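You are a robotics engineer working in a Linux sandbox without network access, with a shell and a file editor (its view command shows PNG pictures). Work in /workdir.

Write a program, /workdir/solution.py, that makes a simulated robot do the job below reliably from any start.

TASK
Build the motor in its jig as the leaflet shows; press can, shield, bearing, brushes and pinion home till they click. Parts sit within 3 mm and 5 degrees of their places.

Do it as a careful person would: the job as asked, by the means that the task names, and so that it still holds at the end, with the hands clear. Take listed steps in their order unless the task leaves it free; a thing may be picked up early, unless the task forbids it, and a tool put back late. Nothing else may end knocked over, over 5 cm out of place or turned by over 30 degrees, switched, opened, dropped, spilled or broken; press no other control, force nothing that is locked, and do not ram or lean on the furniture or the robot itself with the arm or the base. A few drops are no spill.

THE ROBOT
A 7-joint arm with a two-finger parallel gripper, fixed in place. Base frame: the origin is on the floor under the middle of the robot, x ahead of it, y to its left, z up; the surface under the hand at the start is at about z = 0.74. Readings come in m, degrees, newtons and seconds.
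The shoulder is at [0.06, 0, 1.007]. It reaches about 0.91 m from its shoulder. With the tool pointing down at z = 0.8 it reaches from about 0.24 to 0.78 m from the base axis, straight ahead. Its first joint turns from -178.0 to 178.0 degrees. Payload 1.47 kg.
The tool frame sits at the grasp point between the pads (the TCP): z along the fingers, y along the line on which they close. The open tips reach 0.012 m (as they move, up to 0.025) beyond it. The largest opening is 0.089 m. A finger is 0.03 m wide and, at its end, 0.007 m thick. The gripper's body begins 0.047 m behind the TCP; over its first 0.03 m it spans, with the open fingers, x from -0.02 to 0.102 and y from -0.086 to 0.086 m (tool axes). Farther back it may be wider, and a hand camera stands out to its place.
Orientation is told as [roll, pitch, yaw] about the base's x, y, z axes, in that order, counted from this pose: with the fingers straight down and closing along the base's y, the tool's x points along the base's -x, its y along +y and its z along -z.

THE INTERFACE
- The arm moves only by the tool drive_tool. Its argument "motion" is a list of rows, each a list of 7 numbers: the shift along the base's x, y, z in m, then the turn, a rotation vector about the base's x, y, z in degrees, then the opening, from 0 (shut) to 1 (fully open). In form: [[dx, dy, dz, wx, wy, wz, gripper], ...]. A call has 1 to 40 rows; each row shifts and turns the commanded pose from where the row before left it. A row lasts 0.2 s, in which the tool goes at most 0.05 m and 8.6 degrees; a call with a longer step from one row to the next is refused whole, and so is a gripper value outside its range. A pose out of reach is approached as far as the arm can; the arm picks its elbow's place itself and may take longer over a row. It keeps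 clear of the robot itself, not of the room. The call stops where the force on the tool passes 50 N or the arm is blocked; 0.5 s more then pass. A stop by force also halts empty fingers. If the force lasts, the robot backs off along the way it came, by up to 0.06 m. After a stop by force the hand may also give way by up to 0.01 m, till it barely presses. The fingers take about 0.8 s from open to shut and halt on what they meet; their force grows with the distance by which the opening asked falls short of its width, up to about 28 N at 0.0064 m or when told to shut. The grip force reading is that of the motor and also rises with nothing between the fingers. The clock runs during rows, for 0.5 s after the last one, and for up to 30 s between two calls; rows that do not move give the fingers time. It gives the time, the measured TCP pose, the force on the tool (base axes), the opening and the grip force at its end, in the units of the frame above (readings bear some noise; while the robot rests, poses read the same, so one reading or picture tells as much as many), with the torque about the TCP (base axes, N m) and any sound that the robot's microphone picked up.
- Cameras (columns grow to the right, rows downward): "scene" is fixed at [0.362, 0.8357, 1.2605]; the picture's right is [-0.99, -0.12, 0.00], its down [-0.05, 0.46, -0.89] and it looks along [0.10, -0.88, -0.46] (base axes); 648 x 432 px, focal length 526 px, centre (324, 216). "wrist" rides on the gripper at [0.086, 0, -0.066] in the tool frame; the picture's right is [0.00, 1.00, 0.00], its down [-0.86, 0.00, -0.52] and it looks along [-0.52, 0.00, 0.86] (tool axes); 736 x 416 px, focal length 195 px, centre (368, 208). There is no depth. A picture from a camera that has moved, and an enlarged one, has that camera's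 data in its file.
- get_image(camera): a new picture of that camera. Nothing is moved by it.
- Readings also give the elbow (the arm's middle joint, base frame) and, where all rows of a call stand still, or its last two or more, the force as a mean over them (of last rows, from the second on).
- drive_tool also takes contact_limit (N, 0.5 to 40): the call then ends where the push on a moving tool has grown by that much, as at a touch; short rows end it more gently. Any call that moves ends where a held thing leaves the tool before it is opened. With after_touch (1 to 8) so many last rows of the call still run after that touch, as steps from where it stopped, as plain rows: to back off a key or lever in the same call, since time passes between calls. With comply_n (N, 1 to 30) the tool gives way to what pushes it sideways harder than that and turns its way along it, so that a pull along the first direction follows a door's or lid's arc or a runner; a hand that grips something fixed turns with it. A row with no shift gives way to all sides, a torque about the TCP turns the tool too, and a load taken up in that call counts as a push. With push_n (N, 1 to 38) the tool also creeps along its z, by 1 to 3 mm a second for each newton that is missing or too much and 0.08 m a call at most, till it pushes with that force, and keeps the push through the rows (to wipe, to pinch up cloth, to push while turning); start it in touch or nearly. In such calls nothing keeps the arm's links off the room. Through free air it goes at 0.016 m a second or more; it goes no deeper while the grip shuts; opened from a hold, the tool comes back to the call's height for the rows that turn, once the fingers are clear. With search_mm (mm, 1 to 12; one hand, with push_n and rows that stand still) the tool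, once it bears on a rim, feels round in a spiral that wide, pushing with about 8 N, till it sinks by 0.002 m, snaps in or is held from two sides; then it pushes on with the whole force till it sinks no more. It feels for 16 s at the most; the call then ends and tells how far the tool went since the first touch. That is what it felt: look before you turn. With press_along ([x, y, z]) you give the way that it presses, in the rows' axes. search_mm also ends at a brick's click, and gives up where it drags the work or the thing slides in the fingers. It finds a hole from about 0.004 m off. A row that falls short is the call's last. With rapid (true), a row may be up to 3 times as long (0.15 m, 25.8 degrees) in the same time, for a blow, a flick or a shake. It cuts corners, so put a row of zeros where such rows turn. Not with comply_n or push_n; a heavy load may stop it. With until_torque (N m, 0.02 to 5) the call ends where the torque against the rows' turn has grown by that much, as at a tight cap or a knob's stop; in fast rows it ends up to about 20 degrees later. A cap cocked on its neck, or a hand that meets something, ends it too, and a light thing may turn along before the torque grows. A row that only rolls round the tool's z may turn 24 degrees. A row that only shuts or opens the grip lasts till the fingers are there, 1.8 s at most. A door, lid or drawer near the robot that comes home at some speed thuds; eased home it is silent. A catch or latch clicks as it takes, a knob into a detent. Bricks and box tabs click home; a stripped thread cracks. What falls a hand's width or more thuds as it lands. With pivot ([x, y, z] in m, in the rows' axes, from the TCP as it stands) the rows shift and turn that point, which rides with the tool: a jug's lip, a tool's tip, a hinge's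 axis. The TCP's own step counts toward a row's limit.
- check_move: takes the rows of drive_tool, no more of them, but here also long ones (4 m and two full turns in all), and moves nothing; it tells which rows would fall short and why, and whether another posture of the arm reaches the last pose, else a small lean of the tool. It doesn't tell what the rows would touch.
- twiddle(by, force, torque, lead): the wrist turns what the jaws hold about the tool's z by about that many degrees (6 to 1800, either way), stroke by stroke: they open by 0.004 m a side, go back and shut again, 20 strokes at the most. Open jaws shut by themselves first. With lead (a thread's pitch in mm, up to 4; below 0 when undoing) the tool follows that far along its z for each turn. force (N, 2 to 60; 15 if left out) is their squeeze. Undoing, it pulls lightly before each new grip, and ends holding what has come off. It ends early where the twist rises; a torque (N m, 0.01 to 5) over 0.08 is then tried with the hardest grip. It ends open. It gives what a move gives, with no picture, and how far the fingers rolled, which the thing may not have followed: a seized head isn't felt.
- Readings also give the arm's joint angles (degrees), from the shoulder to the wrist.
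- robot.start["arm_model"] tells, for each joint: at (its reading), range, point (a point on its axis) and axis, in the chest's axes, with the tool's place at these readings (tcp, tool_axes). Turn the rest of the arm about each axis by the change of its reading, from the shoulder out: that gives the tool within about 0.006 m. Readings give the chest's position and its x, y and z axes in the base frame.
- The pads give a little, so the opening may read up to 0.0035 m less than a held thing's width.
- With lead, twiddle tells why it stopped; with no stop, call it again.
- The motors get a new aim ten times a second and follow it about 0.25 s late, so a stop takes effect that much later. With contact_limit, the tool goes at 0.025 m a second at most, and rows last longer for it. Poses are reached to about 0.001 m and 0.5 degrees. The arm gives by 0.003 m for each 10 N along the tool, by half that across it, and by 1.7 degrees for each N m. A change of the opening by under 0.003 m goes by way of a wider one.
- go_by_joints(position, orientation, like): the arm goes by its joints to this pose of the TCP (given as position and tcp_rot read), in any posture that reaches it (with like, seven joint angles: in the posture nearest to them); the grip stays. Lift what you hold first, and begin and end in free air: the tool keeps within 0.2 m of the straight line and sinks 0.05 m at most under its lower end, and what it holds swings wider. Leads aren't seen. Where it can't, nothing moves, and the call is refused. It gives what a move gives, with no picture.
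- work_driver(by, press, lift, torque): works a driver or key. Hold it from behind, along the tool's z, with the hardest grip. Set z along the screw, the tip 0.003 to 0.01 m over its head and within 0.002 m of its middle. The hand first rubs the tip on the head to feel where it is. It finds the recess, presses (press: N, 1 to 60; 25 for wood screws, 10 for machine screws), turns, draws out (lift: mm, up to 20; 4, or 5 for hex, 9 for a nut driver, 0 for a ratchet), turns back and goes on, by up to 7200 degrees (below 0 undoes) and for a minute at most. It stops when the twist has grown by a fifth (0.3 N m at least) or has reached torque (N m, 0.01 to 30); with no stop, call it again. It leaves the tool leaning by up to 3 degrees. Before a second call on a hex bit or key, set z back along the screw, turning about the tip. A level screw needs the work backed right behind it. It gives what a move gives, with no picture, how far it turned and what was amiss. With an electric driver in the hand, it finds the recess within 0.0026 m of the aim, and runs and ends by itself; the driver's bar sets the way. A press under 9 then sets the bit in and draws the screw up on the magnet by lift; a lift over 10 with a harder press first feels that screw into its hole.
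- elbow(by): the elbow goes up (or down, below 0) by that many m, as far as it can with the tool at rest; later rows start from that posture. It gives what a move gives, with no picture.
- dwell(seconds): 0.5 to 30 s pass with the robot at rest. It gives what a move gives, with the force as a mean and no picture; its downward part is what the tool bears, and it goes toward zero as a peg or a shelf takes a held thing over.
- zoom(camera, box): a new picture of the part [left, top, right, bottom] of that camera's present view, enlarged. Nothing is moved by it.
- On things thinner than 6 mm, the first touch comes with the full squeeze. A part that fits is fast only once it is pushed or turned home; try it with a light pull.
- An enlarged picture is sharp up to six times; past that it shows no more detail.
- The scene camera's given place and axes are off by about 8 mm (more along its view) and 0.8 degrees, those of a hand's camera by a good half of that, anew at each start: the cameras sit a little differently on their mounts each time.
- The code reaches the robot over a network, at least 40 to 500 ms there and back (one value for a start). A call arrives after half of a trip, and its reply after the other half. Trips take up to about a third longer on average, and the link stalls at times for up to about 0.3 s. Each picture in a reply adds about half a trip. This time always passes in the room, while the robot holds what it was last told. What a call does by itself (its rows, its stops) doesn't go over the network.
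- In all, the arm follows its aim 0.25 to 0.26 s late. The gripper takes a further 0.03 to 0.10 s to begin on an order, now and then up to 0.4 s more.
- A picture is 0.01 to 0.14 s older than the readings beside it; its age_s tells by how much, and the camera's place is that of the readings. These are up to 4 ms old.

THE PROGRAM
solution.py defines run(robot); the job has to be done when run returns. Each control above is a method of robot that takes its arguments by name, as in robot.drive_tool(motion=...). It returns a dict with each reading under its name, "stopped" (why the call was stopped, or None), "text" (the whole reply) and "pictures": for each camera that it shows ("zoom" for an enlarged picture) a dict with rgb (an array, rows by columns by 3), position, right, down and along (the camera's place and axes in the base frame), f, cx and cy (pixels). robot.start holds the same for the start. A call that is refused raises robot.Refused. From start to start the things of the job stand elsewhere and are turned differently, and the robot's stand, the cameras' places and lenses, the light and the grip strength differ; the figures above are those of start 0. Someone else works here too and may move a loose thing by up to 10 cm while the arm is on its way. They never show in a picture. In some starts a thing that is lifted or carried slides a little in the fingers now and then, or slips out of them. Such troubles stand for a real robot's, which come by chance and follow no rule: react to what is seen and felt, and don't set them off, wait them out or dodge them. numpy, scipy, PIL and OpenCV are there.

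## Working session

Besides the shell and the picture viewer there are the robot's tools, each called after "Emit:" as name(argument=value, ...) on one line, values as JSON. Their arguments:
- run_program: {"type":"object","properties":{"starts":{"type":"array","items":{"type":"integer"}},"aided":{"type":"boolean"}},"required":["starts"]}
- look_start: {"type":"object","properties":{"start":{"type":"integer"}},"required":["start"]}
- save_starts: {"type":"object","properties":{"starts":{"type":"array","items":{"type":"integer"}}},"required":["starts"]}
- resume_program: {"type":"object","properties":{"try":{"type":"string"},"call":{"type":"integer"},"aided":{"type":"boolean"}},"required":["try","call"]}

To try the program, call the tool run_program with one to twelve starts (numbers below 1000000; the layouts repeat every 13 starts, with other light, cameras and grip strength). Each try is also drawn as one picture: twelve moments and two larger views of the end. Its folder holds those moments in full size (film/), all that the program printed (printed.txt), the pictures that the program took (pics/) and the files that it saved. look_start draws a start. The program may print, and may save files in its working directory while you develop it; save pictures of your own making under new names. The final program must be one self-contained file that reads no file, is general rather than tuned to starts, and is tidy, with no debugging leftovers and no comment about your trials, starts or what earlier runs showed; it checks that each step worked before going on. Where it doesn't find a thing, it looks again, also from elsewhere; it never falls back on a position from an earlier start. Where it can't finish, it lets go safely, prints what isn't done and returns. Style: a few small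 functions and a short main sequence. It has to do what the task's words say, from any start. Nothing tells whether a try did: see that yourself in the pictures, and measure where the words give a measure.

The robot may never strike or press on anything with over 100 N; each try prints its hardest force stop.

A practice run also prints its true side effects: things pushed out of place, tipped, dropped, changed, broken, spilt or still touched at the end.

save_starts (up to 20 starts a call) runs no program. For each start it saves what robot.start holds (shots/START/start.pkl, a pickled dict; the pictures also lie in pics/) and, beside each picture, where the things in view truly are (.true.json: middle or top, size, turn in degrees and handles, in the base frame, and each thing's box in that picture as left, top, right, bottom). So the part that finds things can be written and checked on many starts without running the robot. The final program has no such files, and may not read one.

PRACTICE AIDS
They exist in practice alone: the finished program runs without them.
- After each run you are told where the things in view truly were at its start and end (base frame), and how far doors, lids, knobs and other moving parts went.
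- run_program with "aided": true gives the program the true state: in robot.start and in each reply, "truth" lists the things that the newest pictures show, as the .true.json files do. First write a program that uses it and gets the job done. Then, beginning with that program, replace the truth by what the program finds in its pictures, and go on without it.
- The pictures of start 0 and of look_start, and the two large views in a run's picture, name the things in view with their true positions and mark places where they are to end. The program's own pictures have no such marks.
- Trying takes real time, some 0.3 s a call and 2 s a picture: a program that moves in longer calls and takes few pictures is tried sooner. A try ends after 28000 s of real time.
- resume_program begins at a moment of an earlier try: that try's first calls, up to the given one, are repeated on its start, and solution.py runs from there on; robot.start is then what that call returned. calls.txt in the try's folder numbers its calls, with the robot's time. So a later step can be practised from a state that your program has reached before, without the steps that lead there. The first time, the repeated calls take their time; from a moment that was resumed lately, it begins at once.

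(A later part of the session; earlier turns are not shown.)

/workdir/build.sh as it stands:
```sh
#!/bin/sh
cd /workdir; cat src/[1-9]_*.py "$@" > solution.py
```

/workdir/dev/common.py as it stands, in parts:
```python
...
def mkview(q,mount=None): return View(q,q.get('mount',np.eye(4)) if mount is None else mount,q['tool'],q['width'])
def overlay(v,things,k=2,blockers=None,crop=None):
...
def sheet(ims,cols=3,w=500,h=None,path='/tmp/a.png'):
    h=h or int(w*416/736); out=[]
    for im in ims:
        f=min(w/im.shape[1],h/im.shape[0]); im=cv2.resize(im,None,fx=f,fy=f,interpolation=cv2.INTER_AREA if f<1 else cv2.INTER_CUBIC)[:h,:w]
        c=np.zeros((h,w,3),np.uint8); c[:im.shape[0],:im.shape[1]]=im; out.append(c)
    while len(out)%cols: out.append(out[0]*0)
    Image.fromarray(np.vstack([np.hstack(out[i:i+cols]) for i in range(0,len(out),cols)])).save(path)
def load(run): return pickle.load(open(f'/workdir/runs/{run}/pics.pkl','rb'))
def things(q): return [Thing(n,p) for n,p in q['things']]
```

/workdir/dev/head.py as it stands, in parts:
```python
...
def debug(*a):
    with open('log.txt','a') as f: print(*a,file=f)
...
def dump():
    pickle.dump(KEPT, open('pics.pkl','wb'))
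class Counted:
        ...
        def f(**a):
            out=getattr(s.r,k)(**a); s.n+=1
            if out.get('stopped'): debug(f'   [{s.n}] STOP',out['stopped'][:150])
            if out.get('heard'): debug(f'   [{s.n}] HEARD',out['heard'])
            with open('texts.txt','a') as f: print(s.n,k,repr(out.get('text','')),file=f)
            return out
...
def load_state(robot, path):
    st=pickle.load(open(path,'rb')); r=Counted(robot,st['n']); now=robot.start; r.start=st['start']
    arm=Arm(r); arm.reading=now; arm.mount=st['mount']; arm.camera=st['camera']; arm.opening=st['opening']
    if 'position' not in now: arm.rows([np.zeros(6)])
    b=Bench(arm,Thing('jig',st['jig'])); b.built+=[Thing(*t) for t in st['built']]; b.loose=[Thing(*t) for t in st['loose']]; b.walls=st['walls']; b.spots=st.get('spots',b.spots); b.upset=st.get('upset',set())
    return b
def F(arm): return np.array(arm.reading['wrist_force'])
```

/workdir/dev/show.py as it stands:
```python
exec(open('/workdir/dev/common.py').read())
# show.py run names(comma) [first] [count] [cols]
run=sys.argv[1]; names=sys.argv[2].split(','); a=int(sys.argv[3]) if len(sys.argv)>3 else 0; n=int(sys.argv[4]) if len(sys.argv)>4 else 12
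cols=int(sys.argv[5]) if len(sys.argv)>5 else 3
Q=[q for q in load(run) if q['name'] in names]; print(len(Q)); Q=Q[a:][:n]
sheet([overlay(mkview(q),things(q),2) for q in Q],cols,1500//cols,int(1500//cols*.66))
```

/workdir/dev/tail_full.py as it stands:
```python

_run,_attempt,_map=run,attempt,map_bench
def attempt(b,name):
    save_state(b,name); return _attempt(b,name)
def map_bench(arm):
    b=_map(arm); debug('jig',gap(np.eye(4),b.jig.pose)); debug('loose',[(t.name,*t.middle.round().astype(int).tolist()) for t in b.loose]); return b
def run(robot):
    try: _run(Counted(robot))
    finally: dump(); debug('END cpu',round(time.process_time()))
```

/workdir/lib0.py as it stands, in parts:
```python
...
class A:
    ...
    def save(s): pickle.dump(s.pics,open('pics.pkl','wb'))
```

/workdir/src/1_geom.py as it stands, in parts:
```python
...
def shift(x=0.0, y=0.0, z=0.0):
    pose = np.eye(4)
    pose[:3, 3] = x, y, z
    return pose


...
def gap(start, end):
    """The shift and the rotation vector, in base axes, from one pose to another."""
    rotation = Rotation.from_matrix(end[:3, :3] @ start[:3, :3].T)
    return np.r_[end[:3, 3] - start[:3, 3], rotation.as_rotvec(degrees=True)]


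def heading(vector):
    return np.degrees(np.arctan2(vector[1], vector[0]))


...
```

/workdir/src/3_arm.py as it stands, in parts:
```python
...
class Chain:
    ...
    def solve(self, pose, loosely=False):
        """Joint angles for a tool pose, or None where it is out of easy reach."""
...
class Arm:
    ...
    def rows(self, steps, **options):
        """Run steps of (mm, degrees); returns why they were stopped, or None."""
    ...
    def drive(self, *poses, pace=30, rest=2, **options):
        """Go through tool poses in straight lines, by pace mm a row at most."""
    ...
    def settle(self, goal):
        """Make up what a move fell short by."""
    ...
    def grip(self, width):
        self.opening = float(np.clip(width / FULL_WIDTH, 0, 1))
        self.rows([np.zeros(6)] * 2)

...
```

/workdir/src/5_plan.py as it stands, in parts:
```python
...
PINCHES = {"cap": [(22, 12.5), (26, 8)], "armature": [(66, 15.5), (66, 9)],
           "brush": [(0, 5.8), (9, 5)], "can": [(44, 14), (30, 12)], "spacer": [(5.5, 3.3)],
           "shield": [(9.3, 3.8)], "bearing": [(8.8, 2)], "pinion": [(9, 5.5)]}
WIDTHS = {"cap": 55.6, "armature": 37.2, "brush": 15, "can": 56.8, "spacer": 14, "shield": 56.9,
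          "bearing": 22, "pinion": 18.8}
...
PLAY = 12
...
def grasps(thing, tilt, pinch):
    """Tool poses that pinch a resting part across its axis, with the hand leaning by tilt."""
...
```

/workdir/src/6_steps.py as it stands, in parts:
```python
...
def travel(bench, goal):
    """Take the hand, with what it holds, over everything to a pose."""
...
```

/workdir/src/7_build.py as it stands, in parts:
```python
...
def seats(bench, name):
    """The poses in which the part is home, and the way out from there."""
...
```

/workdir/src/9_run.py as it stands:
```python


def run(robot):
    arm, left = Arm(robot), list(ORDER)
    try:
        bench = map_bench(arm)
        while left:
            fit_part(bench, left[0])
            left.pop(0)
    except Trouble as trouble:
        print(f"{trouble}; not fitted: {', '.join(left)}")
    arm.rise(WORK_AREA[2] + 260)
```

```bash
cd /workdir
grep -v '  id ' runs/019_start5/log.txt | cut -c1-260
```

```text
jig [590.12 150.04 739.83   0.     0.     0.1 ]
loose [('bearing', 502, -76, 745), ('pinion', 448, -100, 748), ('shield', 680, -162, 749), ('can', 765, 144, 770), ('cap', 393, 149, 760), ('brush', 418, 41, 747), ('spacer', 634, -12, 745), ('brush', 662, 37, 747), ('stand', 590, 386, 756), ('armature', 593, 
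STATE cap 49 t 65.1 cpu 14
confirm cap 0.8 [ 0.04 -0.38  0.05 -0.02  0.02 -0.05]
study cap 71 [119.59 102.76]
move aside armature [414.81 324.73 739.83]
confirm armature 0.55 [-0.03  0.04 -0.08 -0.   -0.02 -0.02]
grip armature 36.5 tilt 0 [0.36 0.16 0.44 0.11 0.32 0.07]
   [65] STOP stopped in row 16: the force on the tool changed by as much as was asked; the commanded pose now lies on the row's line, as far along as the tool got
STATE cap 67 t 126.3 cpu 37
confirm cap 0.8 [ 0.04 -0.33  0.08 -0.03  0.02  0.04]
study cap 71 [119.54 100.23]
confirm cap 0.82 [ 0.05  0.16 -0.01 -0.02 -0.01 -0.3 ]
grip cap 56.2 tilt 0 [-0.1   0.2   0.19  0.15  0.25  0.14]
sight cap 0.67 [ 0.02  0.15 -0.   -0.13  0.12 -0.03] 0.67 [ 0.65  0.2   0.33 -0.15 -0.16  0.03]
hover [-0.32  0.1   0.4   0.12 -0.31  0.14]
   [89] STOP stopped in row 12: the force on the tool changed by as much as was asked; the commanded pose now lies on the row's line, as far along as the tool got
pressed [0.18 0.7  5.8  0.11 0.29 0.03] [-0.2, 0.1, -2.8]
sight cap 0.67 [ 0.15 -0.08  0.2  -0.09 -0.16  0.03] 0.67 [ 0.79 -0.06  0.52 -0.1  -0.47  0.05]
miss cap 6.0 0
sight cap 0.68 [ 0.11 -0.2  -0.48 -0.02 -0.08  0.11] 0.68 [ 0.43 -0.21 -0.32 -0.03 -0.24  0.06]
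hover [ 0.4  -0.32  0.22  0.1   0.15 -0.12]
   [95] STOP stopped in row 7: the force on the tool changed by as much as was asked; the commanded pose now lies on the row's line, as far along as the tool got
   [96] STOP stopped in row 5: it sank and bears again, or is held from two sides; the commanded pose is now the measured one
felt [ 0.1  -0.62 -0.28  0.    0.35 -0.12] 8, -16.1, 108.6, 12.2, 43.3, 7.5]
elbow: [0.2312, 0.0845, 1.2375]
joints allow a turn about the tool's z of: [190.0, -230.0]
the tool went since the first touch: [0.0, -0.0002, -0.0054]
chest position: [-0.0001, 0.0, 1.007]
chest axes: [[1.0, 0.0, 0.0], [0.0, 1.0, 0.0], [0.0, 0.0, 1.0]]
stopped in row 5: it sank and bears again, or is held from two sides; the commanded pose is now the measured one
   [97] STOP stopped in row 7: the force on the tool changed by as much as was asked; the commanded pose now lies on the row's line, as far along as the tool got
pressed [ 0.2  -0.62 -0.28  0.1   0.25 -0.12] [0.6, 0.8, -2.7]
sight cap 0.68 [ 0.1   0.19  0.38 -0.07 -0.21  0.04] 0.67 [ 0.22  0.19  0.44 -0.08 -0.28  0.04]
miss cap 0.4 0
STATE armature 100 t 182.1 cpu 39
move aside armature [414.94 249.73 739.83]
confirm armature 0.56 [-0.04 -0.24 -0.07  0.01 -0.02  0.04]
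grip armature 35.7 tilt 0 [-0.41  0.13  0.39 -0.01  0.02 -0.06]
   [117] STOP stopped in row 16: the force on the tool changed by as much as was asked; the commanded pose now lies on the row's line, as far along as the tool got
STATE armature 119 t 220.9 cpu 45
confirm armature 0.63 [-1.12 -0.95 -0.19  0.   -0.01  0.11]
grip armature 36.6 tilt 40 [-0.37 -0.17 -0.74  0.33  0.19 -0.1 ]
sight armature 0.58 [-0.83 -0.11  0.93 -0.35  1.08 -0.  ] 0.6 [-0.13  0.18  0.71 -0.21  0.71 -0.  ]
hover [ 0.43  0.09 -0.24 -0.07 -0.05  0.2 ]
   [138] STOP stopped in row 20: the force on the tool changed by as much as was asked; the commanded pose now lies on the row's line, as far along as the tool got
pressed [ 0.43  0.89 -0.44 -0.01 -0.55 -0.18] [0.5, -0.3, -2.6]
sight armature 0.34 [-0.95 -0.27 -4.2  -0.06  1.    0.  ] 0.46 [ 2.64  0.91 -6.05  0.82 -1.27  0.01]
miss armature 7.6 0
sight armature 0.36 [ 0.42  0.08  0.5   0.13 -0.28 -0.  ] 0.36 [ 0.81  0.14  0.32  0.17 -0.49 -0.  ]
hover [ 0.06 -0.18 -0.35 -0.25 -0.15 -0.13]
   [144] STOP stopped in row 17: the force on the tool changed by as much as was asked; the commanded pose now lies on the row's line, as far along as the tool got
   [145] STOP stopped in row 5: it sank and bears again, or is held from two sides; the commanded pose is now the measured one
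felt [ 2.16  0.02 -7.05  1.03 -2.39  0.03]  -3.7, 147.9, 0.4, -43.4, 1.8]
elbow: [0.2159, 0.0531, 1.2511]
joints allow a turn about the tool's z of: [290.0, -300.0]
the tool went since the first touch: [0.0005, -0.0006, -0.0179]
chest position: [-0.0001, 0.0, 1.007]
chest axes: [[1.0, 0.0, 0.0], [0.0, 1.0, 0.0], [0.0, 0.0, 1.0]]
stopped in row 5: it sank and bears again, or is held from two sides; the commanded pose is now the measured one
pressed [ 2.26  0.42 -6.15  0.25 -0.74  0.04] [2.5, 1.1, 3.2]
sight armature 0.46 [ 0.77  0.25  1.28  0.34 -0.64  0.  ] 0.46 [ 0.84  0.28  1.26  0.35 -0.68  0.  ]
miss armature 6.2 0
sight armature 0.61 [-0.6   0.15 -3.74 -0.26  0.06  0.  ] 0.54 [-2.09 -0.78 -0.09 -0.62  0.4   0.  ]
hover [ 0.62  0.06 -0.22 -0.03  0.24 -0.08]
   [153] STOP stopped in row 5: it sank and bears again, or is held from two sides; the commanded pose is now the measured one
felt [ 0.72 -0.24 -9.32  0.82 -1.91 -0.08] , -3.4, 147.9, 0.5, -41.4, 1.6]
elbow: [0.2173, 0.049, 1.2562]
joints allow a turn about the tool's z of: [290.0, -300.0]
the tool went since the first touch: [0.0006, -0.0006, -0.0078]
chest position: [-0.0001, 0.0, 1.007]
chest axes: [[1.0, 0.0, 0.0], [0.0, 1.0, 0.0], [0.0, 0.0, 1.0]]
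stopped in row 5: it sank and bears again, or is held from two sides; the commanded pose is now the measured one
pressed [ 1.32  0.36 -8.72  0.3  -0.71 -0.11] [2.4, 0.8, -0.5]
sight armature 0.56 [-0.28  0.13  0.26 -0.12  0.63  0.  ] 0.6 [-0.96 -0.01  0.2  -0.26  1.17  0.  ]
miss armature 8.5 0
TROUBLE the armature did not go home [568.9 144.4 883.3]
   [158] STOP stopped in row 16: the force on the tool changed by as much as was asked; the commanded pose now lies on the row's line, as far along as the tool got
STATE armature 160 t 314.2 cpu 47
confirm armature 0.64 [-1.31 -0.92 -0.16  0.01 -0.01  0.13]
grip armature 36.4 tilt 40 [ 0.48  0.37  0.1   0.27 -0.18  0.23]
sight armature 0.59 [-0.49  0.06  0.92 -0.15  0.63  0.  ] 0.58 [ 0.04  0.27  0.66 -0.04  0.36  0.  ]
hover [0.44 0.02 0.17 0.09 0.15 0.19]
   [180] STOP stopped in row 22: the force on the tool changed by as much as was asked; the commanded pose now lies on the row's line, as far along as the tool got
pressed [ 1.84  0.32 -0.83  0.13 -0.46  0.34] [0.5, -0.5, -3.7]
sight armature 0.41 [-0.26  0.03 -3.66  0.42  0.37  0.  ] 0.42 [ 1.4   0.16 -4.06  0.04 -0.58  0.  ]
miss armature 4.9 0
sight armature 0.38 [ 0.24  0.21 -0.54  0.12 -0.1  -0.  ] 0.42 [ 2.3   0.37 -0.57  0.25 -1.3  -0.  ]
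hover [ 0.25  0.35 -0.09 -0.08 -0.3   0.3 ]
   [185] STOP stopped in row 23: the force on the tool changed by as much as was asked; the commanded pose now lies on the row's line, as far along as the tool got
felt [ 1.55 -0.85 -5.59  0.54 -1.26  1.49] , 0.08, 3.97]
ft_torque: [0.33, -0.23, 0.05]
width: 0.0364
grasp_force: 25.4
joint angles: [10.0, 24.6, 6.0, 148.1, 1.3, -45.0, -4.2]
elbow: [0.2278, 0.0365, 1.2517]
joints allow a turn about the tool's z of: [300.0, -290.0]
the tool went since the first touch: [0.0001, -0.0015, -0.0007]
chest position: [-0.0001, 0.0001, 1.007]
chest axes: [[1.0, 0.0, 0.0], [0.0, 1.0, -0.0001], [0.0, 0.0001, 1.0]]
pressed [ 1.15 -0.25 -5.79  0.13 -0.55 -0.05] [1.0, 2.6, 8.4]
sight armature 0.43 [ 0.66  0.44  0.4   0.33 -0.58  0.  ] 0.47 [ 2.43  1.04 -0.47  0.61 -1.49  0.  ]
miss armature 5.8 0
sight armature 0.51 [ 1.2   0.83 -4.8   0.27 -1.02  0.  ] 0.5 [-0.56 -0.62  2.85 -0.37 -0.86  0.02]
hover [-0.67  0.07 -0.58  0.07 -0.16 -0.32]
   [195] STOP stopped in row 20: the force on the tool changed by as much as was asked; the commanded pose now lies on the row's line, as far along as the tool got
   [196] STOP stopped in row 5: it sank and bears again, or is held from two sides; the commanded pose is now the measured one
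felt [  0.23   0.87 -10.48   0.59  -1.26  -0.19] 3.1, 5.6, 148.0, 5.8, -41.9, -5.0]
elbow: [0.2184, 0.0411, 1.2561]
joints allow a turn about the tool's z of: [300.0, -300.0]
the tool went since the first touch: [0.0, 0.0002, -0.0191]
chest position: [-0.0001, 0.0, 1.007]
chest axes: [[1.0, 0.0, 0.0], [0.0, 1.0, 0.0], [0.0, 0.0, 1.0]]
stopped in row 5: it sank and bears again, or is held from two sides; the commanded pose is now the measured one
pressed [  0.63   0.97 -10.08  -0.03  -0.51  -0.15] [0.7, 1.7, -3.3]
sight armature 0.48 [-0.9  -0.25  8.76 -0.37  0.94 -0.  ] 0.52 [ 1.69  0.75  1.41 -0.01 -0.17  0.  ]
miss armature 1.4 0
STATE brush 200 t 412.7 cpu 52
confirm brush 0.8 [ 0.22  0.52 -0.04 -0.05  0.01  0.15]
grip brush 15.3 tilt 12 [ 0.33  0.48 -0.33  0.25  0.01 -0.09]
sight brush 0.67 [ 0.59 -0.07  0.23  0.44 -0.17  0.51] 0.67 [ 0.55  0.91 -0.73  2.07 -0.18  0.43]
hover [ 0.14 -0.21  0.46 -0.21  0.13 -0.05]
   [220] STOP stopped in row 11: the force on the tool changed by as much as was asked; the commanded pose now lies on the row's line, as far along as the tool got
pressed [-0.53 -8.91  0.56 -0.01 -0.07 -0.19] [-0.9, 0.0, 1.7]
sight brush 0.68 [-0.03 -0.07 -0.98  0.44  0.35  0.24] 0.66 [ 0.   -1.26 -0.27  0.17  0.28  0.24]
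miss brush 9.0 0
sight brush 0.63 [-0.15 -0.05  0.41  0.68 -0.09  0.09] 0.69 [-0.15 -1.34  1.56 -1.2  -0.05  0.22]
hover [-0.02 -0.56  0.34  0.11 -0.08  0.09]
   [225] STOP stopped in row 9: the force on the tool changed by as much as was asked; the commanded pose now lies on the row's line, as far along as the tool got
   [226] STOP stopped in row 5: it sank and bears again, or is held from two sides; the commanded pose is now the measured one
   [226] HEARD snap
felt [-0.19  1.04  1.74 -1.98  0.74 -0.38]  42.5, 89.8]
elbow: [0.2314, 0.0235, 1.2527]
joints allow a turn about the tool's z of: [110.0, -310.0]
the tool went since the first touch: [-0.0002, 0.0061, 0.0011]
chest position: [-0.0001, 0.0, 1.007]
chest axes: [[1.0, 0.0001, 0.0], [-0.0001, 1.0, 0.0], [0.0, 0.0, 1.0]]
heard: snap
stopped in row 5: it sank and bears again, or is held from two sides; the commanded pose is now the measured one
pressed [ 0.11  0.74  1.04 -0.58  0.52 -0.41] [-4.7, -12.8, 2.7]
sight brush 0.73 [ 0.34 -0.04  0.15  0.81  0.06  0.39] 0.73 [ 0.34 -0.05  0.11  1.04  0.06  0.38]
miss brush 1.3 1
STATE brush 230 t 461.2 cpu 53
confirm brush 0.74 [ 0.15 -0.13  0.13 -0.01  0.01  0.68]
grip brush 15.0 tilt 12 [-1.08 -0.34  0.71 -0.13 -0.28  0.05]
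sight brush 0.54 [ 0.09  0.12  0.21 -0.36  0.02  0.09] 0.66 [0.11 1.54 1.34 1.32 0.03 0.08]
hover [-0.37 -0.41 -0.17 -0.18  0.3  -0.1 ]
   [250] STOP stopped in row 23: the force on the tool changed by as much as was asked; the commanded pose now lies on the row's line, as far along as the tool got
   [250] HEARD snap
pressed [-0.31  0.89  1.33  0.52  0.01  0.27] [1.4, 1.8, 1.5]
sight brush 0.71 [-0.03 -0.22 -0.5  -0.97  0.12  0.13] 0.71 [-0.04 -0.94 -0.93 -1.04  0.15  0.18]
miss brush 1.2 1
STATE can 253 t 512.2 cpu 54
confirm can 0.71 [ 0.88 -0.54  0.09  0.01  0.01  0.08]
study can 146 [91.16 79.29]
confirm can 0.69 [-0.23  0.37 -0.02 -0.01  0.   -0.06]
grip can 56.8 tilt 15 [-0.33 -0.   -0.11 -0.08  0.03  0.26]
sight can 0.66 [ 0.19 -0.01 -0.08  0.01 -0.06 -0.14] 0.66 [ 0.36 -0.03 -0.    0.01 -0.07 -0.14]
hover [-0.01 -0.05 -0.39 -0.13 -0.34 -0.2 ]
   [274] STOP stopped in row 20: the force on the tool changed by as much as was asked; the commanded pose now lies on the row's line, as far along as the tool got
   [274] HEARD snap
pressed [-0.81 -0.35 -0.39 -0.03  0.16 -0.03] [-0.4, 0.3, -3.9]
sight can 0.61 [ 0.27  0.24  0.09 -0.02  0.   -0.  ] 0.61 [ 0.59  0.26  0.21  0.   -0.03  0.01]
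miss can 0.8 1
STATE spacer 277 t 568.4 cpu 56
confirm spacer 0.82 [-0.11  0.15  0.1   0.02 -0.    0.  ]
grip spacer 13.6 tilt 15 [ 0.51 -0.04  0.2   0.18  0.19 -0.15]
sight spacer 0.75 [ 0.   -0.05 -1.43 -0.04  0.8   0.  ] 0.75 [ 0.2  -0.06 -1.29 -0.05  0.83  0.  ]
hover [-0.2   0.44 -0.31 -0.04  0.03  0.1 ]
   [295] STOP stopped in row 22: the force on the tool changed by as much as was asked; the commanded pose now lies on the row's line, as far along as the tool got
pressed [ 0.7   0.74 -0.81 -0.14 -0.27  0.12] [0.0, 0.4, 0.7]
sight spacer 0.59 [-0.07  0.25  0.68 -0.07  1.85 -0.  ] 0.6 [ 0.3   0.23  0.99 -0.12  2.14 -0.01]
miss spacer 1.2 0
STATE shield 298 t 610.7 cpu 58
confirm shield 0.8 [-0.08 -0.05 -0.08 -0.   -0.01 -0.16]
grip shield 56.8 tilt 0 [ 0.27  0.07  0.42  0.06 -0.62 -0.04]
sight shield 0.68 [-0.08 -0.07  0.07  0.07  0.18  0.17] 0.68 [-0.24 -0.1  -0.06  0.05  0.31  0.13]
hover [-0.04 -0.26 -0.21  0.05 -0.45  0.11]
   [320] STOP stopped in row 19: the force on the tool changed by as much as was asked; the commanded pose now lies on the row's line, as far along as the tool got
pressed [ 0.26 -0.36  1.89 -0.01  0.16 -0.29] [-1.0, -0.2, 1.1]
sight shield 0.73 [ 0.46  0.2  -0.11  0.78 -2.75  0.02] 0.73 [ 0.72  0.26  0.07  0.85 -3.05  0.08]
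miss shield 1.9 0
sight shield 0.7 [ 0.02  0.07 -0.    0.08 -0.31  0.05] 0.7 [ 0.02  0.06 -0.01  0.08 -0.31  0.05]
hover [ 0.25 -0.11 -0.01  0.06  0.1   0.18]
   [325] STOP stopped in row 25: the force on the tool changed by as much as was asked; the commanded pose now lies on the row's line, as far along as the tool got
   [326] HEARD snap, pop
felt [-1.25  0.29 -1.21 -0.42 -0.03  0.3 ] _torque: [-0.06, -0.1, 0.03]
width: 0.0568
grasp_force: 25.0
joint angles: [8.4, 22.9, 8.6, 101.9, -3.9, 58.4, 3.4]
elbow: [0.2185, 0.0286, 1.2552]
joints allow a turn about the tool's z of: [180.0, -210.0]
the tool went since the first touch: [-0.0016, 0.0006, -0.0016]
chest position: [-0.0001, -0.0001, 1.007]
chest axes: [[1.0, 0.0, 0.0], [0.0, 1.0, 0.0001], [0.0, -0.0001, 1.0]]
heard: snap, pop
   [327] HEARD snap
pressed [-0.45  0.39 -3.31 -0.35 -0.32  0.  ] [-1.6, -5.0, 18.1]
sight shield 0.7 [-0.16 -0.    3.34  0.22  0.36  0.23] 0.71 [-0.32 -0.03  3.23  0.2   0.49  0.3 ]
miss shield 0.5 2
STATE bearing 330 t 689.4 cpu 60
confirm bearing 0.81 [ 0.1  -0.15 -0.   -0.02 -0.   -0.  ]
grip bearing 21.9 tilt 0 [ 0.33 -0.34  0.21  0.22 -0.1  -0.  ]
sight bearing 0.79 [ 0.16  0.04 -0.38 -0.15  0.32 -0.  ] 0.79 [ 0.81  0.15  0.21 -0.11 -0.12 -0.  ]
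hover [ 0.39 -0.26 -0.28  0.25 -0.    0.2 ]
   [349] STOP stopped in row 21: the force on the tool changed by as much as was asked; the commanded pose now lies on the row's line, as far along as the tool got
   [349] HEARD pop, snap
pressed [ 0.39  0.14 -1.18 -0.24 -0.13 -0.  ] [-0.7, -0.3, 1.9]
sight bearing 0.75 [ 0.12 -0.24  1.1   0.21 -0.22  0.  ] 0.74 [ 0.33 -0.19  1.27  0.25 -0.42  0.  ]
miss bearing 0.6 1
STATE pinion 352 t 733.9 cpu 61
confirm pinion 0.7 [-0.31 -0.08  0.04  0.01  0.   -1.96]
grip pinion 19.0 tilt 0 [-0.51 -0.19 -0.28 -0.01 -0.    0.29]
sight pinion 0.58 [ 0.04 -0.17 -0.42 -0.03  0.39  0.02] 0.58 [ 1.13  0.09  0.43  0.14 -0.18  0.09]
hover [ 0.12  0.24  0.33  0.03 -0.21 -0.07]
   [372] STOP stopped in row 21: the force on the tool changed by as much as was asked; the commanded pose now lies on the row's line, as far along as the tool got
   [372] HEARD snap
pressed [ 1.32  0.04 -0.57 -0.08  0.18 -0.07] [-1.0, 0.0, 0.4]
sight pinion 0.56 [-0.1   0.13  0.56 -0.19  0.77  0.06] 0.56 [ 0.53  0.27  1.07 -0.16  0.53  0.03]
miss pinion 1.1 1
END cpu 62
```

```bash
cd /workdir && grep -v '  id ' runs/019_start1/log.txt | cut -c1-260 | head -150
```

```text
jig [539.49 149.9  739.66   0.     0.     0.1 ]
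loose [('brush', 585, -87, 747), ('spacer', 505, -154, 744), ('armature', 660, 245, 758), ('shield', 674, 87, 749), ('brush', 606, 7, 747), ('can', 424, 67, 770), ('bearing', 380, 174, 745), ('pinion', 546, 44, 748), ('stand', 538, 385, 756), ('cap', 456, 281,
STATE cap 47 t 63.8 cpu 14
confirm cap 0.84 [ 0.46 -0.72  0.06 -0.02  0.02 -0.1 ]
study cap 82 [132.51 114.89]
confirm cap 0.75 [-0.    0.6  -0.13  0.03  0.02  0.1 ]
grip cap 56.1 tilt 0 [-0.74  0.08 -0.25 -0.19 -0.27  0.13]
sight cap 0.68 [-0.17  0.14  0.01 -0.03  0.2  -0.03] 0.69 [-0.64  0.15 -0.23 -0.04  0.45  0.05]
hover [-0.17 -0.15  0.   -0.1  -0.05  0.33]
   [70] STOP stopped in row 18: the force on the tool changed by as much as was asked; the commanded pose now lies on the row's line, as far along as the tool got
pressed [ 0.63  0.35  0.5  -0.   -0.05 -0.17] [1.0, -0.8, -1.4]
sight cap 0.67 [-0.12 -0.16  0.08 -0.02  0.03  0.03] 0.68 [-0.63 -0.17 -0.17 -0.03  0.3   0.14]
miss cap 0.8 0
STATE armature 73 t 110.8 cpu 15
confirm armature 0.48 [ 1.1   0.15 -0.02 -0.   -0.   -0.01]
grip armature 37.4 tilt 45 [ 0.42  0.1   0.16 -0.21  0.02 -0.06]
sight armature 0.44 [-0.69  0.    0.31 -0.07  0.56 -0.  ] 0.45 [-1.42  0.03  0.15 -0.06  0.64 -0.  ]
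hover [ 0.1   0.52  0.13  0.06 -0.16  0.36]
   [92] STOP stopped in row 20: the force on the tool changed by as much as was asked; the commanded pose now lies on the row's line, as far along as the tool got
pressed [-0.4   0.42  0.23 -0.16  0.04  0.36] [0.5, -0.6, -2.4]
sight armature 0.35 [-0.04 -0.08 -0.38 -0.02  0.05 -0.  ] 0.48 [-2.91 -0.06 -0.81 -0.02  0.63 -0.  ]
miss armature 3.4 0
sight armature 0.52 [-0.27 -0.09 -0.15 -0.1   0.21  0.  ] 0.53 [-0.71 -0.1  -0.1  -0.1   0.4   0.  ]
hover [0.3  0.33 0.05 0.38 0.18 0.04]
   [97] STOP stopped in row 15: the force on the tool changed by as much as was asked; the commanded pose now lies on the row's line, as far along as the tool got
   [98] STOP stopped in row 5: it sank and bears again, or is held from two sides; the commanded pose is now the measured one
felt [-2.2   0.73 -1.15 -0.34  0.98 -0.07] .7, 51.6, 3.4, 112.4, 15.7]
elbow: [0.3344, 0.047, 1.1086]
joints allow a turn about the tool's z of: [170.0, -210.0]
the tool went since the first touch: [-0.0032, 0.0007, -0.0202]
chest position: [-0.0001, -0.0001, 1.007]
chest axes: [[1.0, 0.0, 0.0], [0.0, 1.0, 0.0], [0.0, 0.0, 1.0]]
stopped in row 5: it sank and bears again, or is held from two sides; the commanded pose is now the measured one
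   [99] STOP stopped in row 9: the force on the tool changed by as much as was asked; the commanded pose now lies on the row's line, as far along as the tool got
pressed [-0.8   0.23 -0.95  0.01  0.68  0.09] [-0.4, 0.4, -0.8]
sight armature 0.42 [-0.52  0.    0.01 -0.07  0.46  0.  ] 0.48 [-2.46 -0.03  0.4  -0.05  2.35  0.  ]
miss armature 2.3 0
sight armature 0.49 [-0.05 -0.14 -0.24  0.04  0.03  0.  ] 0.49 [-0.18 -0.15 -0.24  0.05  0.15  0.  ]
hover [-0.03 -0.36  0.39  0.06  0.07  0.02]
   [105] STOP stopped in row 17: the force on the tool changed by as much as was asked; the commanded pose now lies on the row's line, as far along as the tool got
felt [-2.43 -0.66 -1.51  0.21 -0.02  1.38]  [-0.66, 0.2, 3.53]
ft_torque: [0.08, -0.12, -0.01]
width: 0.0374
grasp_force: 27.9
joint angles: [8.4, 57.0, 8.5, 55.4, 2.9, 109.6, 14.0]
elbow: [0.3281, 0.0504, 1.1211]
joints allow a turn about the tool's z of: [180.0, -210.0]
the tool went since the first touch: [-0.0015, -0.0005, -0.0002]
chest position: [-0.0001, -0.0001, 1.007]
chest axes: [[1.0, 0.0, 0.0], [0.0, 1.0, 0.0], [0.0, 0.0, 1.0]]
   [107] STOP stopped in row 10: the force on the tool changed by as much as was asked; the commanded pose now lies on the row's line, as far along as the tool got
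pressed [-1.43 -0.66 -1.71  0.2   0.57  0.28] [0.4, 0.8, -2.0]
sight armature 0.43 [-0.44  0.01  1.06 -0.13  0.33  0.  ] 0.49 [-1.95 -0.04  1.33 -0.14  1.55  0.01]
miss armature 2.7 0
TROUBLE the armature did not go home [554. 149. 879.]
   [111] STOP stopped in row 17: the force on the tool changed by as much as was asked; the commanded pose now lies on the row's line, as far along as the tool got
STATE armature 113 t 218.8 cpu 18
confirm armature 0.51 [ 3.73  0.78 -0.03  0.    0.   -0.03]
grip armature 37.0 tilt 45 [ 0.26 -0.31  0.11  0.14 -0.55  0.03]
sight armature 0.53 [-0.05  0.48 -2.99  0.27 -0.1  -0.  ] 0.53 [ 0.02  0.56 -3.    0.32 -0.15 -0.  ]
hover [ 0.05  0.26 -0.12  0.08  0.15  0.38]
   [133] STOP stopped in row 20: the force on the tool changed by as much as was asked; the commanded pose now lies on the row's line, as far along as the tool got
pressed [-0.85 -0.54 -1.72 -0.31  0.04  0.24] [-0.6, -0.8, -2.9]
sight armature 0.51 [-0.49 -0.45  0.78 -0.42  0.37 -0.  ] 0.57 [-1.96 -2.24  1.22 -1.91  1.7  -0.01]
miss armature 2.2 0
sight armature 0.54 [ 0.13  0.19 -0.2   0.15 -0.12  0.  ] 0.54 [ 0.18  0.25 -0.21  0.22 -0.19  0.  ]
hover [-0.1  -0.74 -0.37  0.03 -0.22 -0.34]
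   [141] STOP stopped in row 21: the force on the tool changed by as much as was asked; the commanded pose now lies on the row's line, as far along as the tool got
   [142] STOP stopped in row 5: it sank and bears again, or is held from two sides; the commanded pose is now the measured one
felt [-0.6  -0.14 -1.07 -0.36  0.37  0.02] , 52.3, -18.7, 112.5, -17.2]
elbow: [0.3141, 0.113, 1.1122]
joints allow a turn about the tool's z of: [210.0, -170.0]
the tool went since the first touch: [0.0002, 0.0, -0.0074]
chest position: [0.0, -0.0001, 1.007]
chest axes: [[1.0, 0.0, -0.0001], [0.0, 1.0, 0.0], [0.0001, 0.0, 1.0]]
stopped in row 5: it sank and bears again, or is held from two sides; the commanded pose is now the measured one
   [143] STOP stopped in row 8: the force on the tool changed by as much as was asked; the commanded pose now lies on the row's line, as far along as the tool got
pressed [-0.4  -0.24 -1.07 -0.26  0.47 -0.12] [-0.5, 0.3, -3.2]
sight armature 0.49 [-0.44 -0.35 -0.08 -0.3   0.43  0.  ] 0.57 [-2.15 -2.1   0.47 -2.02  2.16  0.01]
miss armature 4.2 0
sight armature 0.54 [ 0.64  0.55 -0.29  0.5  -0.59 -0.  ] 0.52 [ 1.02  0.92 -0.38  1.1  -1.22 -0.  ]
hover [-0.07  0.48 -0.42  0.04 -0.22  0.16]
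   [148] STOP stopped in row 16: the force on the tool changed by as much as was asked; the commanded pose now lies on the row's line, as far along as the tool got
   [149] STOP stopped in row 5: it sank and bears again, or is held from two sides; the commanded pose is now the measured one
felt [ 0.13  0.08 -1.32 -1.09  1.33 -0.01]  54.4, -18.2, 110.9, -17.0]
elbow: [0.3123, 0.1075, 1.1171]
joints allow a turn about the tool's z of: [210.0, -170.0]
the tool went since the first touch: [0.0007, 0.0005, -0.0074]
chest position: [-0.0001, -0.0001, 1.007]
chest axes: [[1.0, 0.0, 0.0], [0.0, 1.0, 0.0], [0.0, 0.0, 1.0]]
stopped in row 5: it sank and bears again, or is held from two sides; the commanded pose is now the measured one
   [150] STOP stopped in row 10: the force on the tool changed by as much as was asked; the commanded pose now lies on the row's line, as far along as the tool got
pressed [ 0.23  0.18 -1.22 -0.62  0.66 -0.18] [-0.2, -0.5, -3.0]
sight armature 0.46 [-0.65 -0.47 -0.2  -0.33  0.57 -0.  ] 0.53 [-2.34 -2.31  0.31 -1.88  2.06 -0.  ]
miss armature 2.0 0
TROUBLE the armature did not go home [553.  163.3 882. ]
   [154] STOP stopped in row 16: the force on the tool changed by as much as was asked; the commanded pose now lies on the row's line, as far along as the tool got
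STATE armature 156 t 315.4 cpu 20
confirm armature 0.49 [-0.78  0.56 -0.05  0.01  0.   -0.13]
grip armature 36.4 tilt 45 [-0.07  0.57 -0.39 -0.41 -0.04 -0.22]
sight armature 0.52 [-0.33  0.34 -0.27  0.27  0.19 -0.  ] 0.53 [-0.27  0.39 -0.3   0.5  -0.05 -0.  ]
hover [-0.31  0.17  0.39 -0.11  0.02 -0.37]
   [178] STOP stopped in row 19: the force on the tool changed by as much as was asked; the commanded pose now lies on the row's line, as far along as the tool got
pressed [-0.51 -0.63 -0.81  0.14  0.27  0.08] [-0.5, -0.7, -2.1]
sight armature 0.48 [-0.51 -0.4  -0.12 -0.32  0.38  0.  ] 0.55 [-2.28 -2.56  0.39 -2.03  1.91  0.01]
miss armature 1.8 0
STATE brush 181 t 363.4 cpu 21
confirm brush 0.8 [ 0.9   0.23 -0.13 -0.02  0.01 -0.36]
grip brush 15.1 tilt 12 [ 0.25  0.06  0.42  0.02  0.09 -0.19]
sight brush 0.6 [-0.03  0.04  0.45  0.49 -0.09  0.12] 0.58 [-0.05 -1.49  1.34  0.19 -0.08  0.1 ]
hover [ 0.45 -0.3  -0.   -0.03 -0.07 -0.18]
   [197] STOP stopped in row 24: the force on the tool changed by as much as was asked; the commanded pose now lies on the row's line, as far along as the tool got
   [197] HEARD snap
pressed [ 0.49  0.5   0.9  -0.22  0.51 -0.16] [0.0, -1.8, -0.5]
sight brush 0.78 [ 0.02 -0.02 -0.7   2.06 -0.04  0.05] 0.78 [ 0.01 -0.04 -0.7   2.15 -0.03  0.05]
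miss brush 0.5 1
STATE brush 200 t 398.5 cpu 22
confirm brush 0.82 [ 0.03 -0.02  0.03 -0.05 -0.02 -2.48]
grip brush 15.1 tilt 12 [-0.05  0.01 -0.33  0.19 -0.15 -0.3 ]
sight brush 0.56 [-0.03 -0.11 -1.56 -0.1  -0.06 -0.02] 0.57 [-0.03 -0.6  -1.9  -0.33 -0.06 -0.03]
hover [ 0.31 -0.16  0.06  0.15  0.04  0.21]
   [218] STOP stopped in row 23: the force on the tool changed by as much as was asked; the commanded pose now lies on the row's line, as far along as the tool got
   [218] HEARD snap
pressed [-0.33 -0.16  1.46  0.55 -0.06  0.63] [1.1, 2.3, 0.4]
sight brush 0.75 [-0.02 -0.21 -0.09 -0.31  0.07  0.1 ] 0.75 [-0.02 -0.66 -0.42 -0.57  0.08  0.11]
miss brush 1.4 1
STATE can 221 t 443.3 cpu 22
confirm can 0.85 [ 0.51  0.13 -0.03 -0.03  0.04  0.36]
study can 59 [146.04 123.04]
confirm can 0.76 [-0.1  -0.03  0.05  0.08 -0.01 -0.32]
grip can 56.7 tilt 0 [ 0.46  0.32 -0.07  0.14 -0.22 -0.03]
sight can 0.65 [-0.29  0.11  0.24 -0.09  0.01  0.06] 0.67 [-0.95 -0.04 -0.03 -0.15  0.26  0.02]
hover [-0.09 -0.02 -0.11 -0.02  0.23 -0.02]
   [240] STOP stopped in row 18: the force on the tool changed by as much as was asked; the commanded pose now lies on the row's line, as far along as the tool got
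   [240] HEARD snap
pressed [ 0.41  0.18  0.49 -0.16 -0.02 -0.02] [0.4, 0.1, -2.5]
sight can 0.7 [-0.28 -0.01 -0.47  0.1   0.11  0.03] 0.7 [-0.63 -0.09 -0.62  0.05  0.21  0.03]
miss can 0.1 1
STATE spacer 243 t 497.4 cpu 24
confirm spacer 0.87 [ 0.65 -0.25  0.11  0.05  0.01 -0.  ]
grip spacer 13.8 tilt 15 [-0.29  0.59  0.14  0.25 -0.2   0.15]
sight spacer 0.69 [-0.08 -0.01  0.58 -0.35  0.22 -0.  ] 0.69 [-0.68 -0.05  0.2  -0.35  0.44 -0.  ]
hover [-0.35  0.47 -0.09  0.03 -0.02 -0.31]
   [260] STOP stopped in row 21: the force on the tool changed by as much as was asked; the commanded pose now lies on the row's line, as far along as the tool got
pressed [ 0.25 -0.43  0.01  0.03 -0.32  0.19] [0.3, 0.2, 0.8]
sight spacer 0.63 [-0.17  0.07  0.23 -0.08  1.38  0.  ] 0.64 [-0.56  0.08  0.02 -0.07  1.74  0.  ]
miss spacer 0.5 0
STATE shield 263 t 537.7 cpu 26
confirm shield 0.8 [1.04 0.21 0.13 0.03 0.05 0.3 ]
grip shield 56.8 tilt 0 [ 0.19  1.11  0.31 -0.33  0.04 -0.22]
```

```bash
cd /workdir && grep -v '  id ' runs/019_start1/log.txt | cut -c1-200 | sed -n 150,175p; python3 dev/show.py 019_start5 sight 4 6 3; cp /tmp/a.png /tmp/b.png;  python3 dev/show.py 019_start1 sight 2 6 3; python3 -c "
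from PIL import Image
a=Image.open('/tmp/a.png');b=Image.open('/tmp/b.png');c=Image.new('RGB',(a.width,a.height*2));c.paste(a,(0,0));c.paste(b,(0,a.height));c.save('/tmp/a.png')"
```

```text
grip shield 56.8 tilt 0 [ 0.19  1.11  0.31 -0.33  0.04 -0.22]
sight shield 0.69 [ 0.01  0.06 -0.46 -0.05  0.39  0.02] 0.69 [ 0.07  0.08 -0.41 -0.03  0.35  0.03]
hover [ 0.61  0.25  0.02  0.17 -0.12 -0.06]
   [282] STOP stopped in row 18: the force on the tool changed by as much as was asked; the commanded pose now lies on the row's line, as far along as the tool got
pressed [ 0.91 -0.15  1.82 -0.22  0.19 -0.07] [-2.1, -0.7, 1.5]
sight shield 0.7 [ 0.31  0.34  0.34  0.98 -3.33  0.11] 0.7 [ 0.29  0.34  0.3   1.01 -3.43  0.11]
miss shield 2.4 0
   [284] STOP stopped in row 18: the held thing left the tool; the commanded pose is now the measured one
TROUBLE the shield slipped out of the fingers [539.9 151.8 927.3]
STATE shield 286 t 580.2 cpu 27
TROUBLE the shield was not found [ 470.   150.2 1045.8]
STATE shield 359 t 668.1 cpu 33
TROUBLE the shield was not found [ 470.1  150.2 1046. ]
STATE shield 431 t 762.7 cpu 39
TROUBLE the shield was not found [ 469.8  150.1 1045.5]
STATE shield 503 t 863.1 cpu 45
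TROUBLE the shield was not found [ 471.1  149.6 1045.1]
STATE shield 580 t 964.7 cpu 55
TROUBLE the shield was not found [ 469.9  150.2 1045.5]
STATE shield 657 t 1070.4 cpu 68
TROUBLE the shield was not found [ 469.9  150.2 1045.3]
STATE shield 734 t 1168.8 cpu 80
TROUBLE the shield was not found [ 470.9  149.2 1045.8]
END cpu 86
34
26
```

View /tmp/a.png

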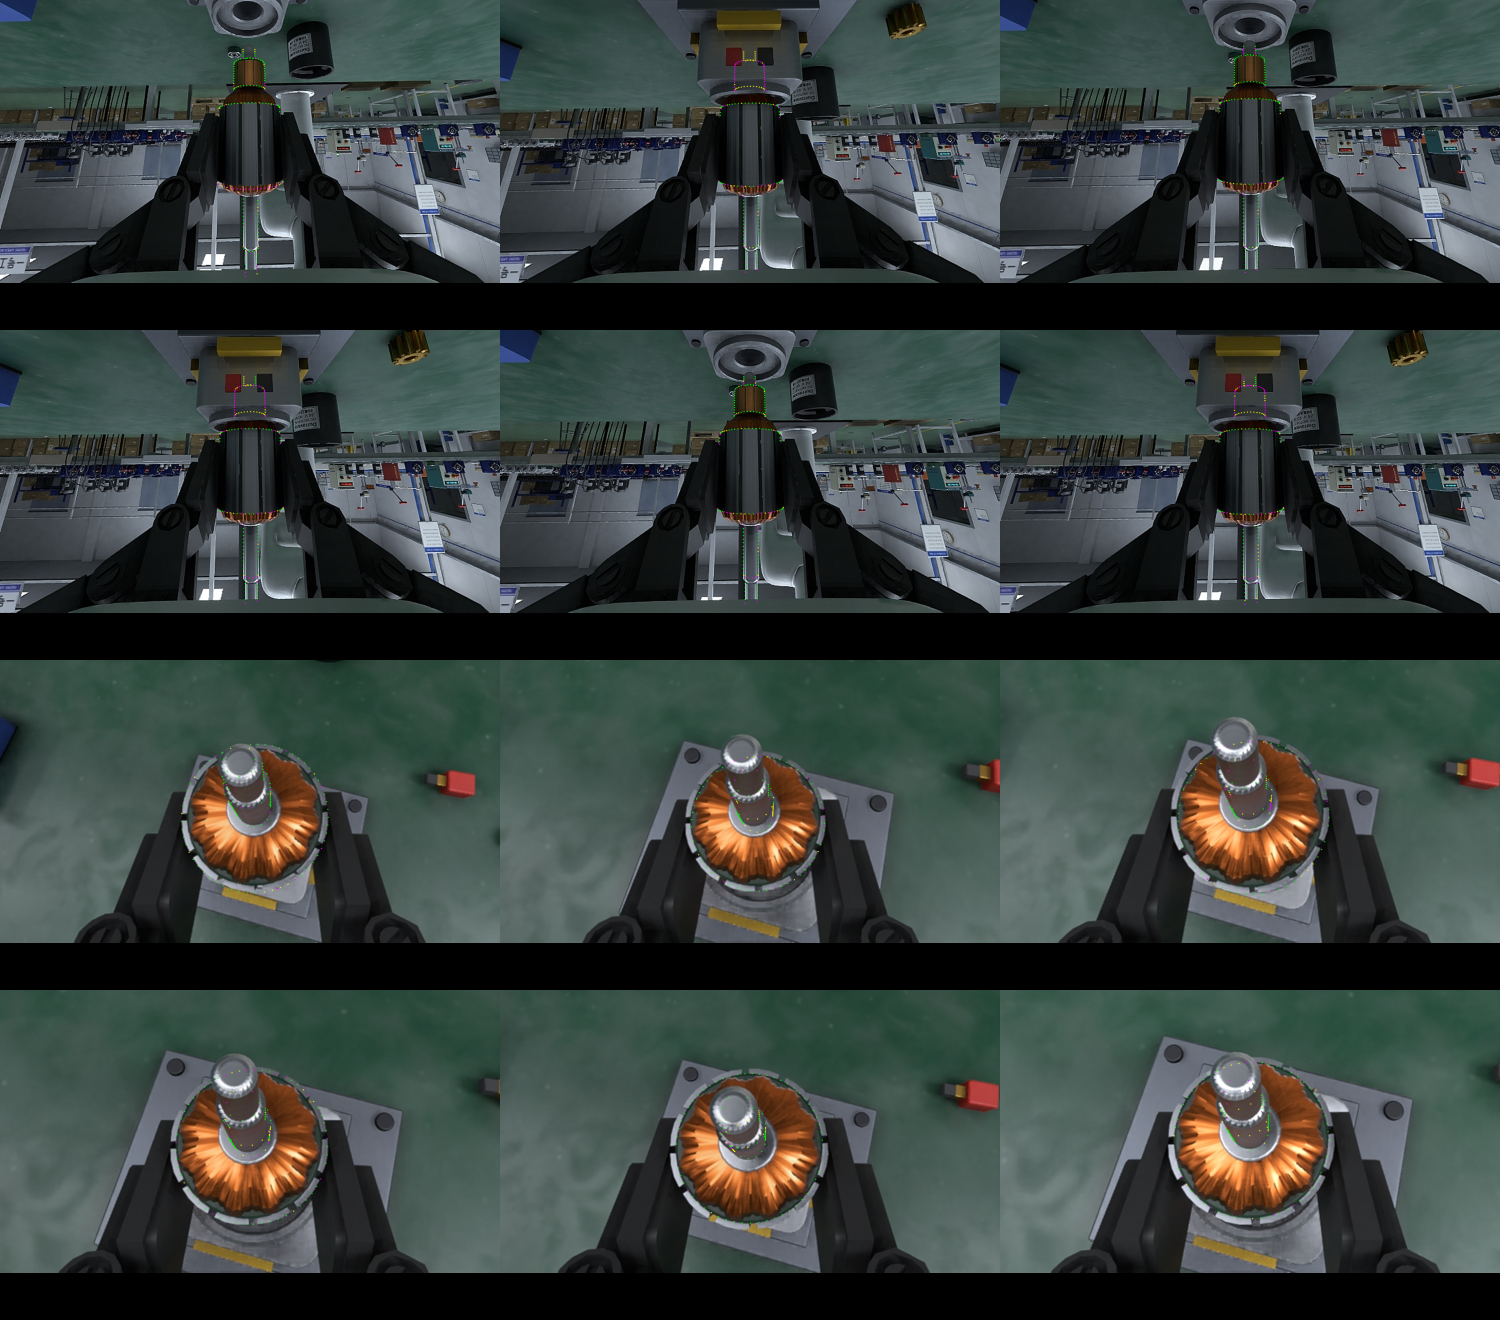

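```bash
cd /workdir && cat > dev/x_pull.py <<'E'

def pull(b,name,limit=14,steps=14):
    arm=b.arm; part=[t for t in b.built if t.name==name][-1]
    b.built.remove(part); b.loose.append(part)
    way=seats(b,name)[1]; u=way/norm(way)
    tool=min(grasps(part,12 if name=='brush' else 0,PINCHES[name][0]),key=lambda t:abs((heading(t[:,0])-heading(t[:,3])+180)%360-180)+1000*(arm.chain.solve(t) is None))
    arm.grip(WIDTHS[name]+PLAY); travel(b,shift(z=30)@tool); arm.drive(tool,pace=4); arm.settle(tool); f0=F(arm); arm.grip(0); t0=arm.tool
    debug('PULL',name,arm.width)
    for k in range(steps):
        st=arm.rows([np.r_[u*1.0,0,0,0]]+[np.zeros(6)]*2); f=np.array(arm.reading.get('mean force',F(arm)))
        debug('  ',gap(t0,arm.tool)[:3],f)
        if st or -f@u>limit or gap(t0,arm.tool)[:3]@u>4: break
    arm.drive(t0,pace=1,contact_limit=30); arm.grip(WIDTHS[name]+PLAY); arm.drive(shift(z=60)@arm.tool)
    b.loose.remove(part); b.built.append(part)
E
cat > dev/tail_x.py <<'E'

def run(robot):
    try:
        b=load_state(robot,'/workdir/runs/019_start5/state_352.pkl'); arm=b.arm
        pull(b,'bearing',10); pull(b,'shield',10); pull(b,'can',14); pull(b,'bearing',20,20);  pull(b,'shield',20,20)
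    finally: dump()
E
./build.sh dev/head.py dev/x_pull.py dev/tail_x.py
```

```text
(no output)
```

Emit:
resume_program(try="019_start5", call=352)

```text
start 5: the program ran to its end; ended at 852 s after 74 calls; force stops 0; side effects: none; picture: runs/020_start5/film.png
truly, at the start (base frame, m): brush end cap middle [0.393, 0.149, 0.76], turned -163.0 degrees; wound armature middle [0.593, 0.162, 0.778], turned 87.0 degrees; brass spacer middle [0.633, -0.012, 0.745], turned -125.0 degrees; motor can middle [0.765, 0.144, 0.77], turned 72.0 degrees; front shield middle [0.679, -0.162, 0.749], turned 99.0 degrees; front bearing middle [0.502, -0.077, 0.745], turned -31.0 degrees; brush cartridge middle [0.662, 0.037, 0.747], turned 4.0 degrees; brush cartridge middle [0.418, 0.041, 0.747], turned -27.0 degrees; motor pinion middle [0.448, -0.1, 0.748], turned -23.0 degrees
truly, at the end (base frame, m): brush end cap middle [0.59, 0.15, 0.78], turned 90.0 degrees; wound armature middle [0.59, 0.15, 0.827], turned 94.0 degrees; motor can middle [0.59, 0.15, 0.825], turned -89.0 degrees; front shield middle [0.59, 0.15, 0.86], turned -179.0 degrees; front bearing middle [0.59, 0.15, 0.869], turned 74.0 degrees; brush cartridge middle [0.59, 0.119, 0.783], turned 0.0 degrees; brush cartridge middle [0.59, 0.181, 0.783], turned -180.0 degrees; motor pinion middle [0.448, -0.1, 0.748], turned -23.0 degrees; armature stand middle [0.59, 0.385, 0.756], turned -90.0 degrees; leaflet middle [0.968, 0.047, 0.873], turned -90.0 degrees
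```

```bash
cd /workdir && cut -c1-120 runs/020_start5/log.txt
```

```text
PULL bearing 22.1
   [-0.1  0.   0. ] [ 0.5   0.03 -1.86]
   [-0.2  0.   0.3] [ 0.3  -0.4  -4.65]
   [-0.2  0.   1.9] [ 0.01 -0.16 -4.5 ]
   [-0.2  0.   1.9] [-0.11  0.02 -4.87]
   [0.1 0.3 3.3] [ 0.07  0.34 -4.15]
   [0.  0.4 4.8] [-0.4   0.2  -4.53]
PULL shield 57.1
   [-0.1  0.1  0.2] [ 0.03 -0.25 -0.15]
   [ 0.3 -0.3  0.3] [-1.08  0.65 -2.31]
   [ 0.2 -0.3  2.1] [-0.7   0.16 -4.16]
   [ 0.  -0.3  2.7] [-0.26  0.07 -4.84]
   [ 0.2 -0.1  3.9] [-0.53  0.26 -4.91]
   [0.4 0.1 5.3] [-0.14 -0.17 -4.97]
PULL can 56.9
   [-0.1  0.   0.1] [0.22 0.1  0.9 ]
   [-0.3  0.   0.2] [ 0.12 -0.43 -2.05]
   [-1.   0.   1.4] [ 1.52 -0.68 -4.8 ]
   [-0.9  0.5  2.8] [ 0.6  -0.4  -4.63]
   [-0.9  0.4  3.1] [-0.16 -0.2  -4.8 ]
   [-1.1  0.2  4.5] [-0.33 -0.59 -4.58]
PULL bearing 21.9
   [-0.1 -0.1  0.1] [ 0.33  0.16 -2.06]
   [-0.2 -0.1  0.3] [ 0.36 -0.2  -4.29]
   [0.2 0.  1.3] [-0.16  0.04 -4.65]
   [ 0.2 -0.2  2.6] [ 0.08 -0.08 -4.77]
   [ 0.1 -0.1  4.2] [ 0.31  0.04 -4.67]
PULL shield 56.7
   [-0.2  0.   0.1] [ 0.85  0.29 -2.09]
   [-0.3  0.2  0.4] [ 0.17  0.15 -4.68]
   [-0.1 -0.1  1.2] [-0.97  0.24 -4.82]
   [0.2 0.1 2.9] [-0.27 -0.01 -4.37]
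   [1.5 0.1 3.4] [-0.74  0.12 -4.2 ]
   [1.5 0.3 4.4] [-0.32  0.11 -4.56]
```

```bash
cd /workdir
cat > /tmp/v.py <<'E'
exec(open('/workdir/dev/common.py').read())
A=[q for q in load('019_start5') if q['name']=='sight']; B=[q for q in load('019_start1') if q['name']=='sight']
a=[q for q in A if q['things'][0][0]=='armature']; b=[q for q in B if q['things'][0][0]=='armature']
s=[q for q in A if q['things'][0][0]=='shield']; t=[q for q in B if q['things'][0][0]=='shield']
ims=[overlay(mkview(q),things(q),3,crop=60) for q in (a[0],b[0],s[1],t[1])]
sheet(ims,2,750,700)
print(a[0]['f'],b[0]['f'])
E
python3 /tmp/v.py
```

```text
541.9 265.7
```

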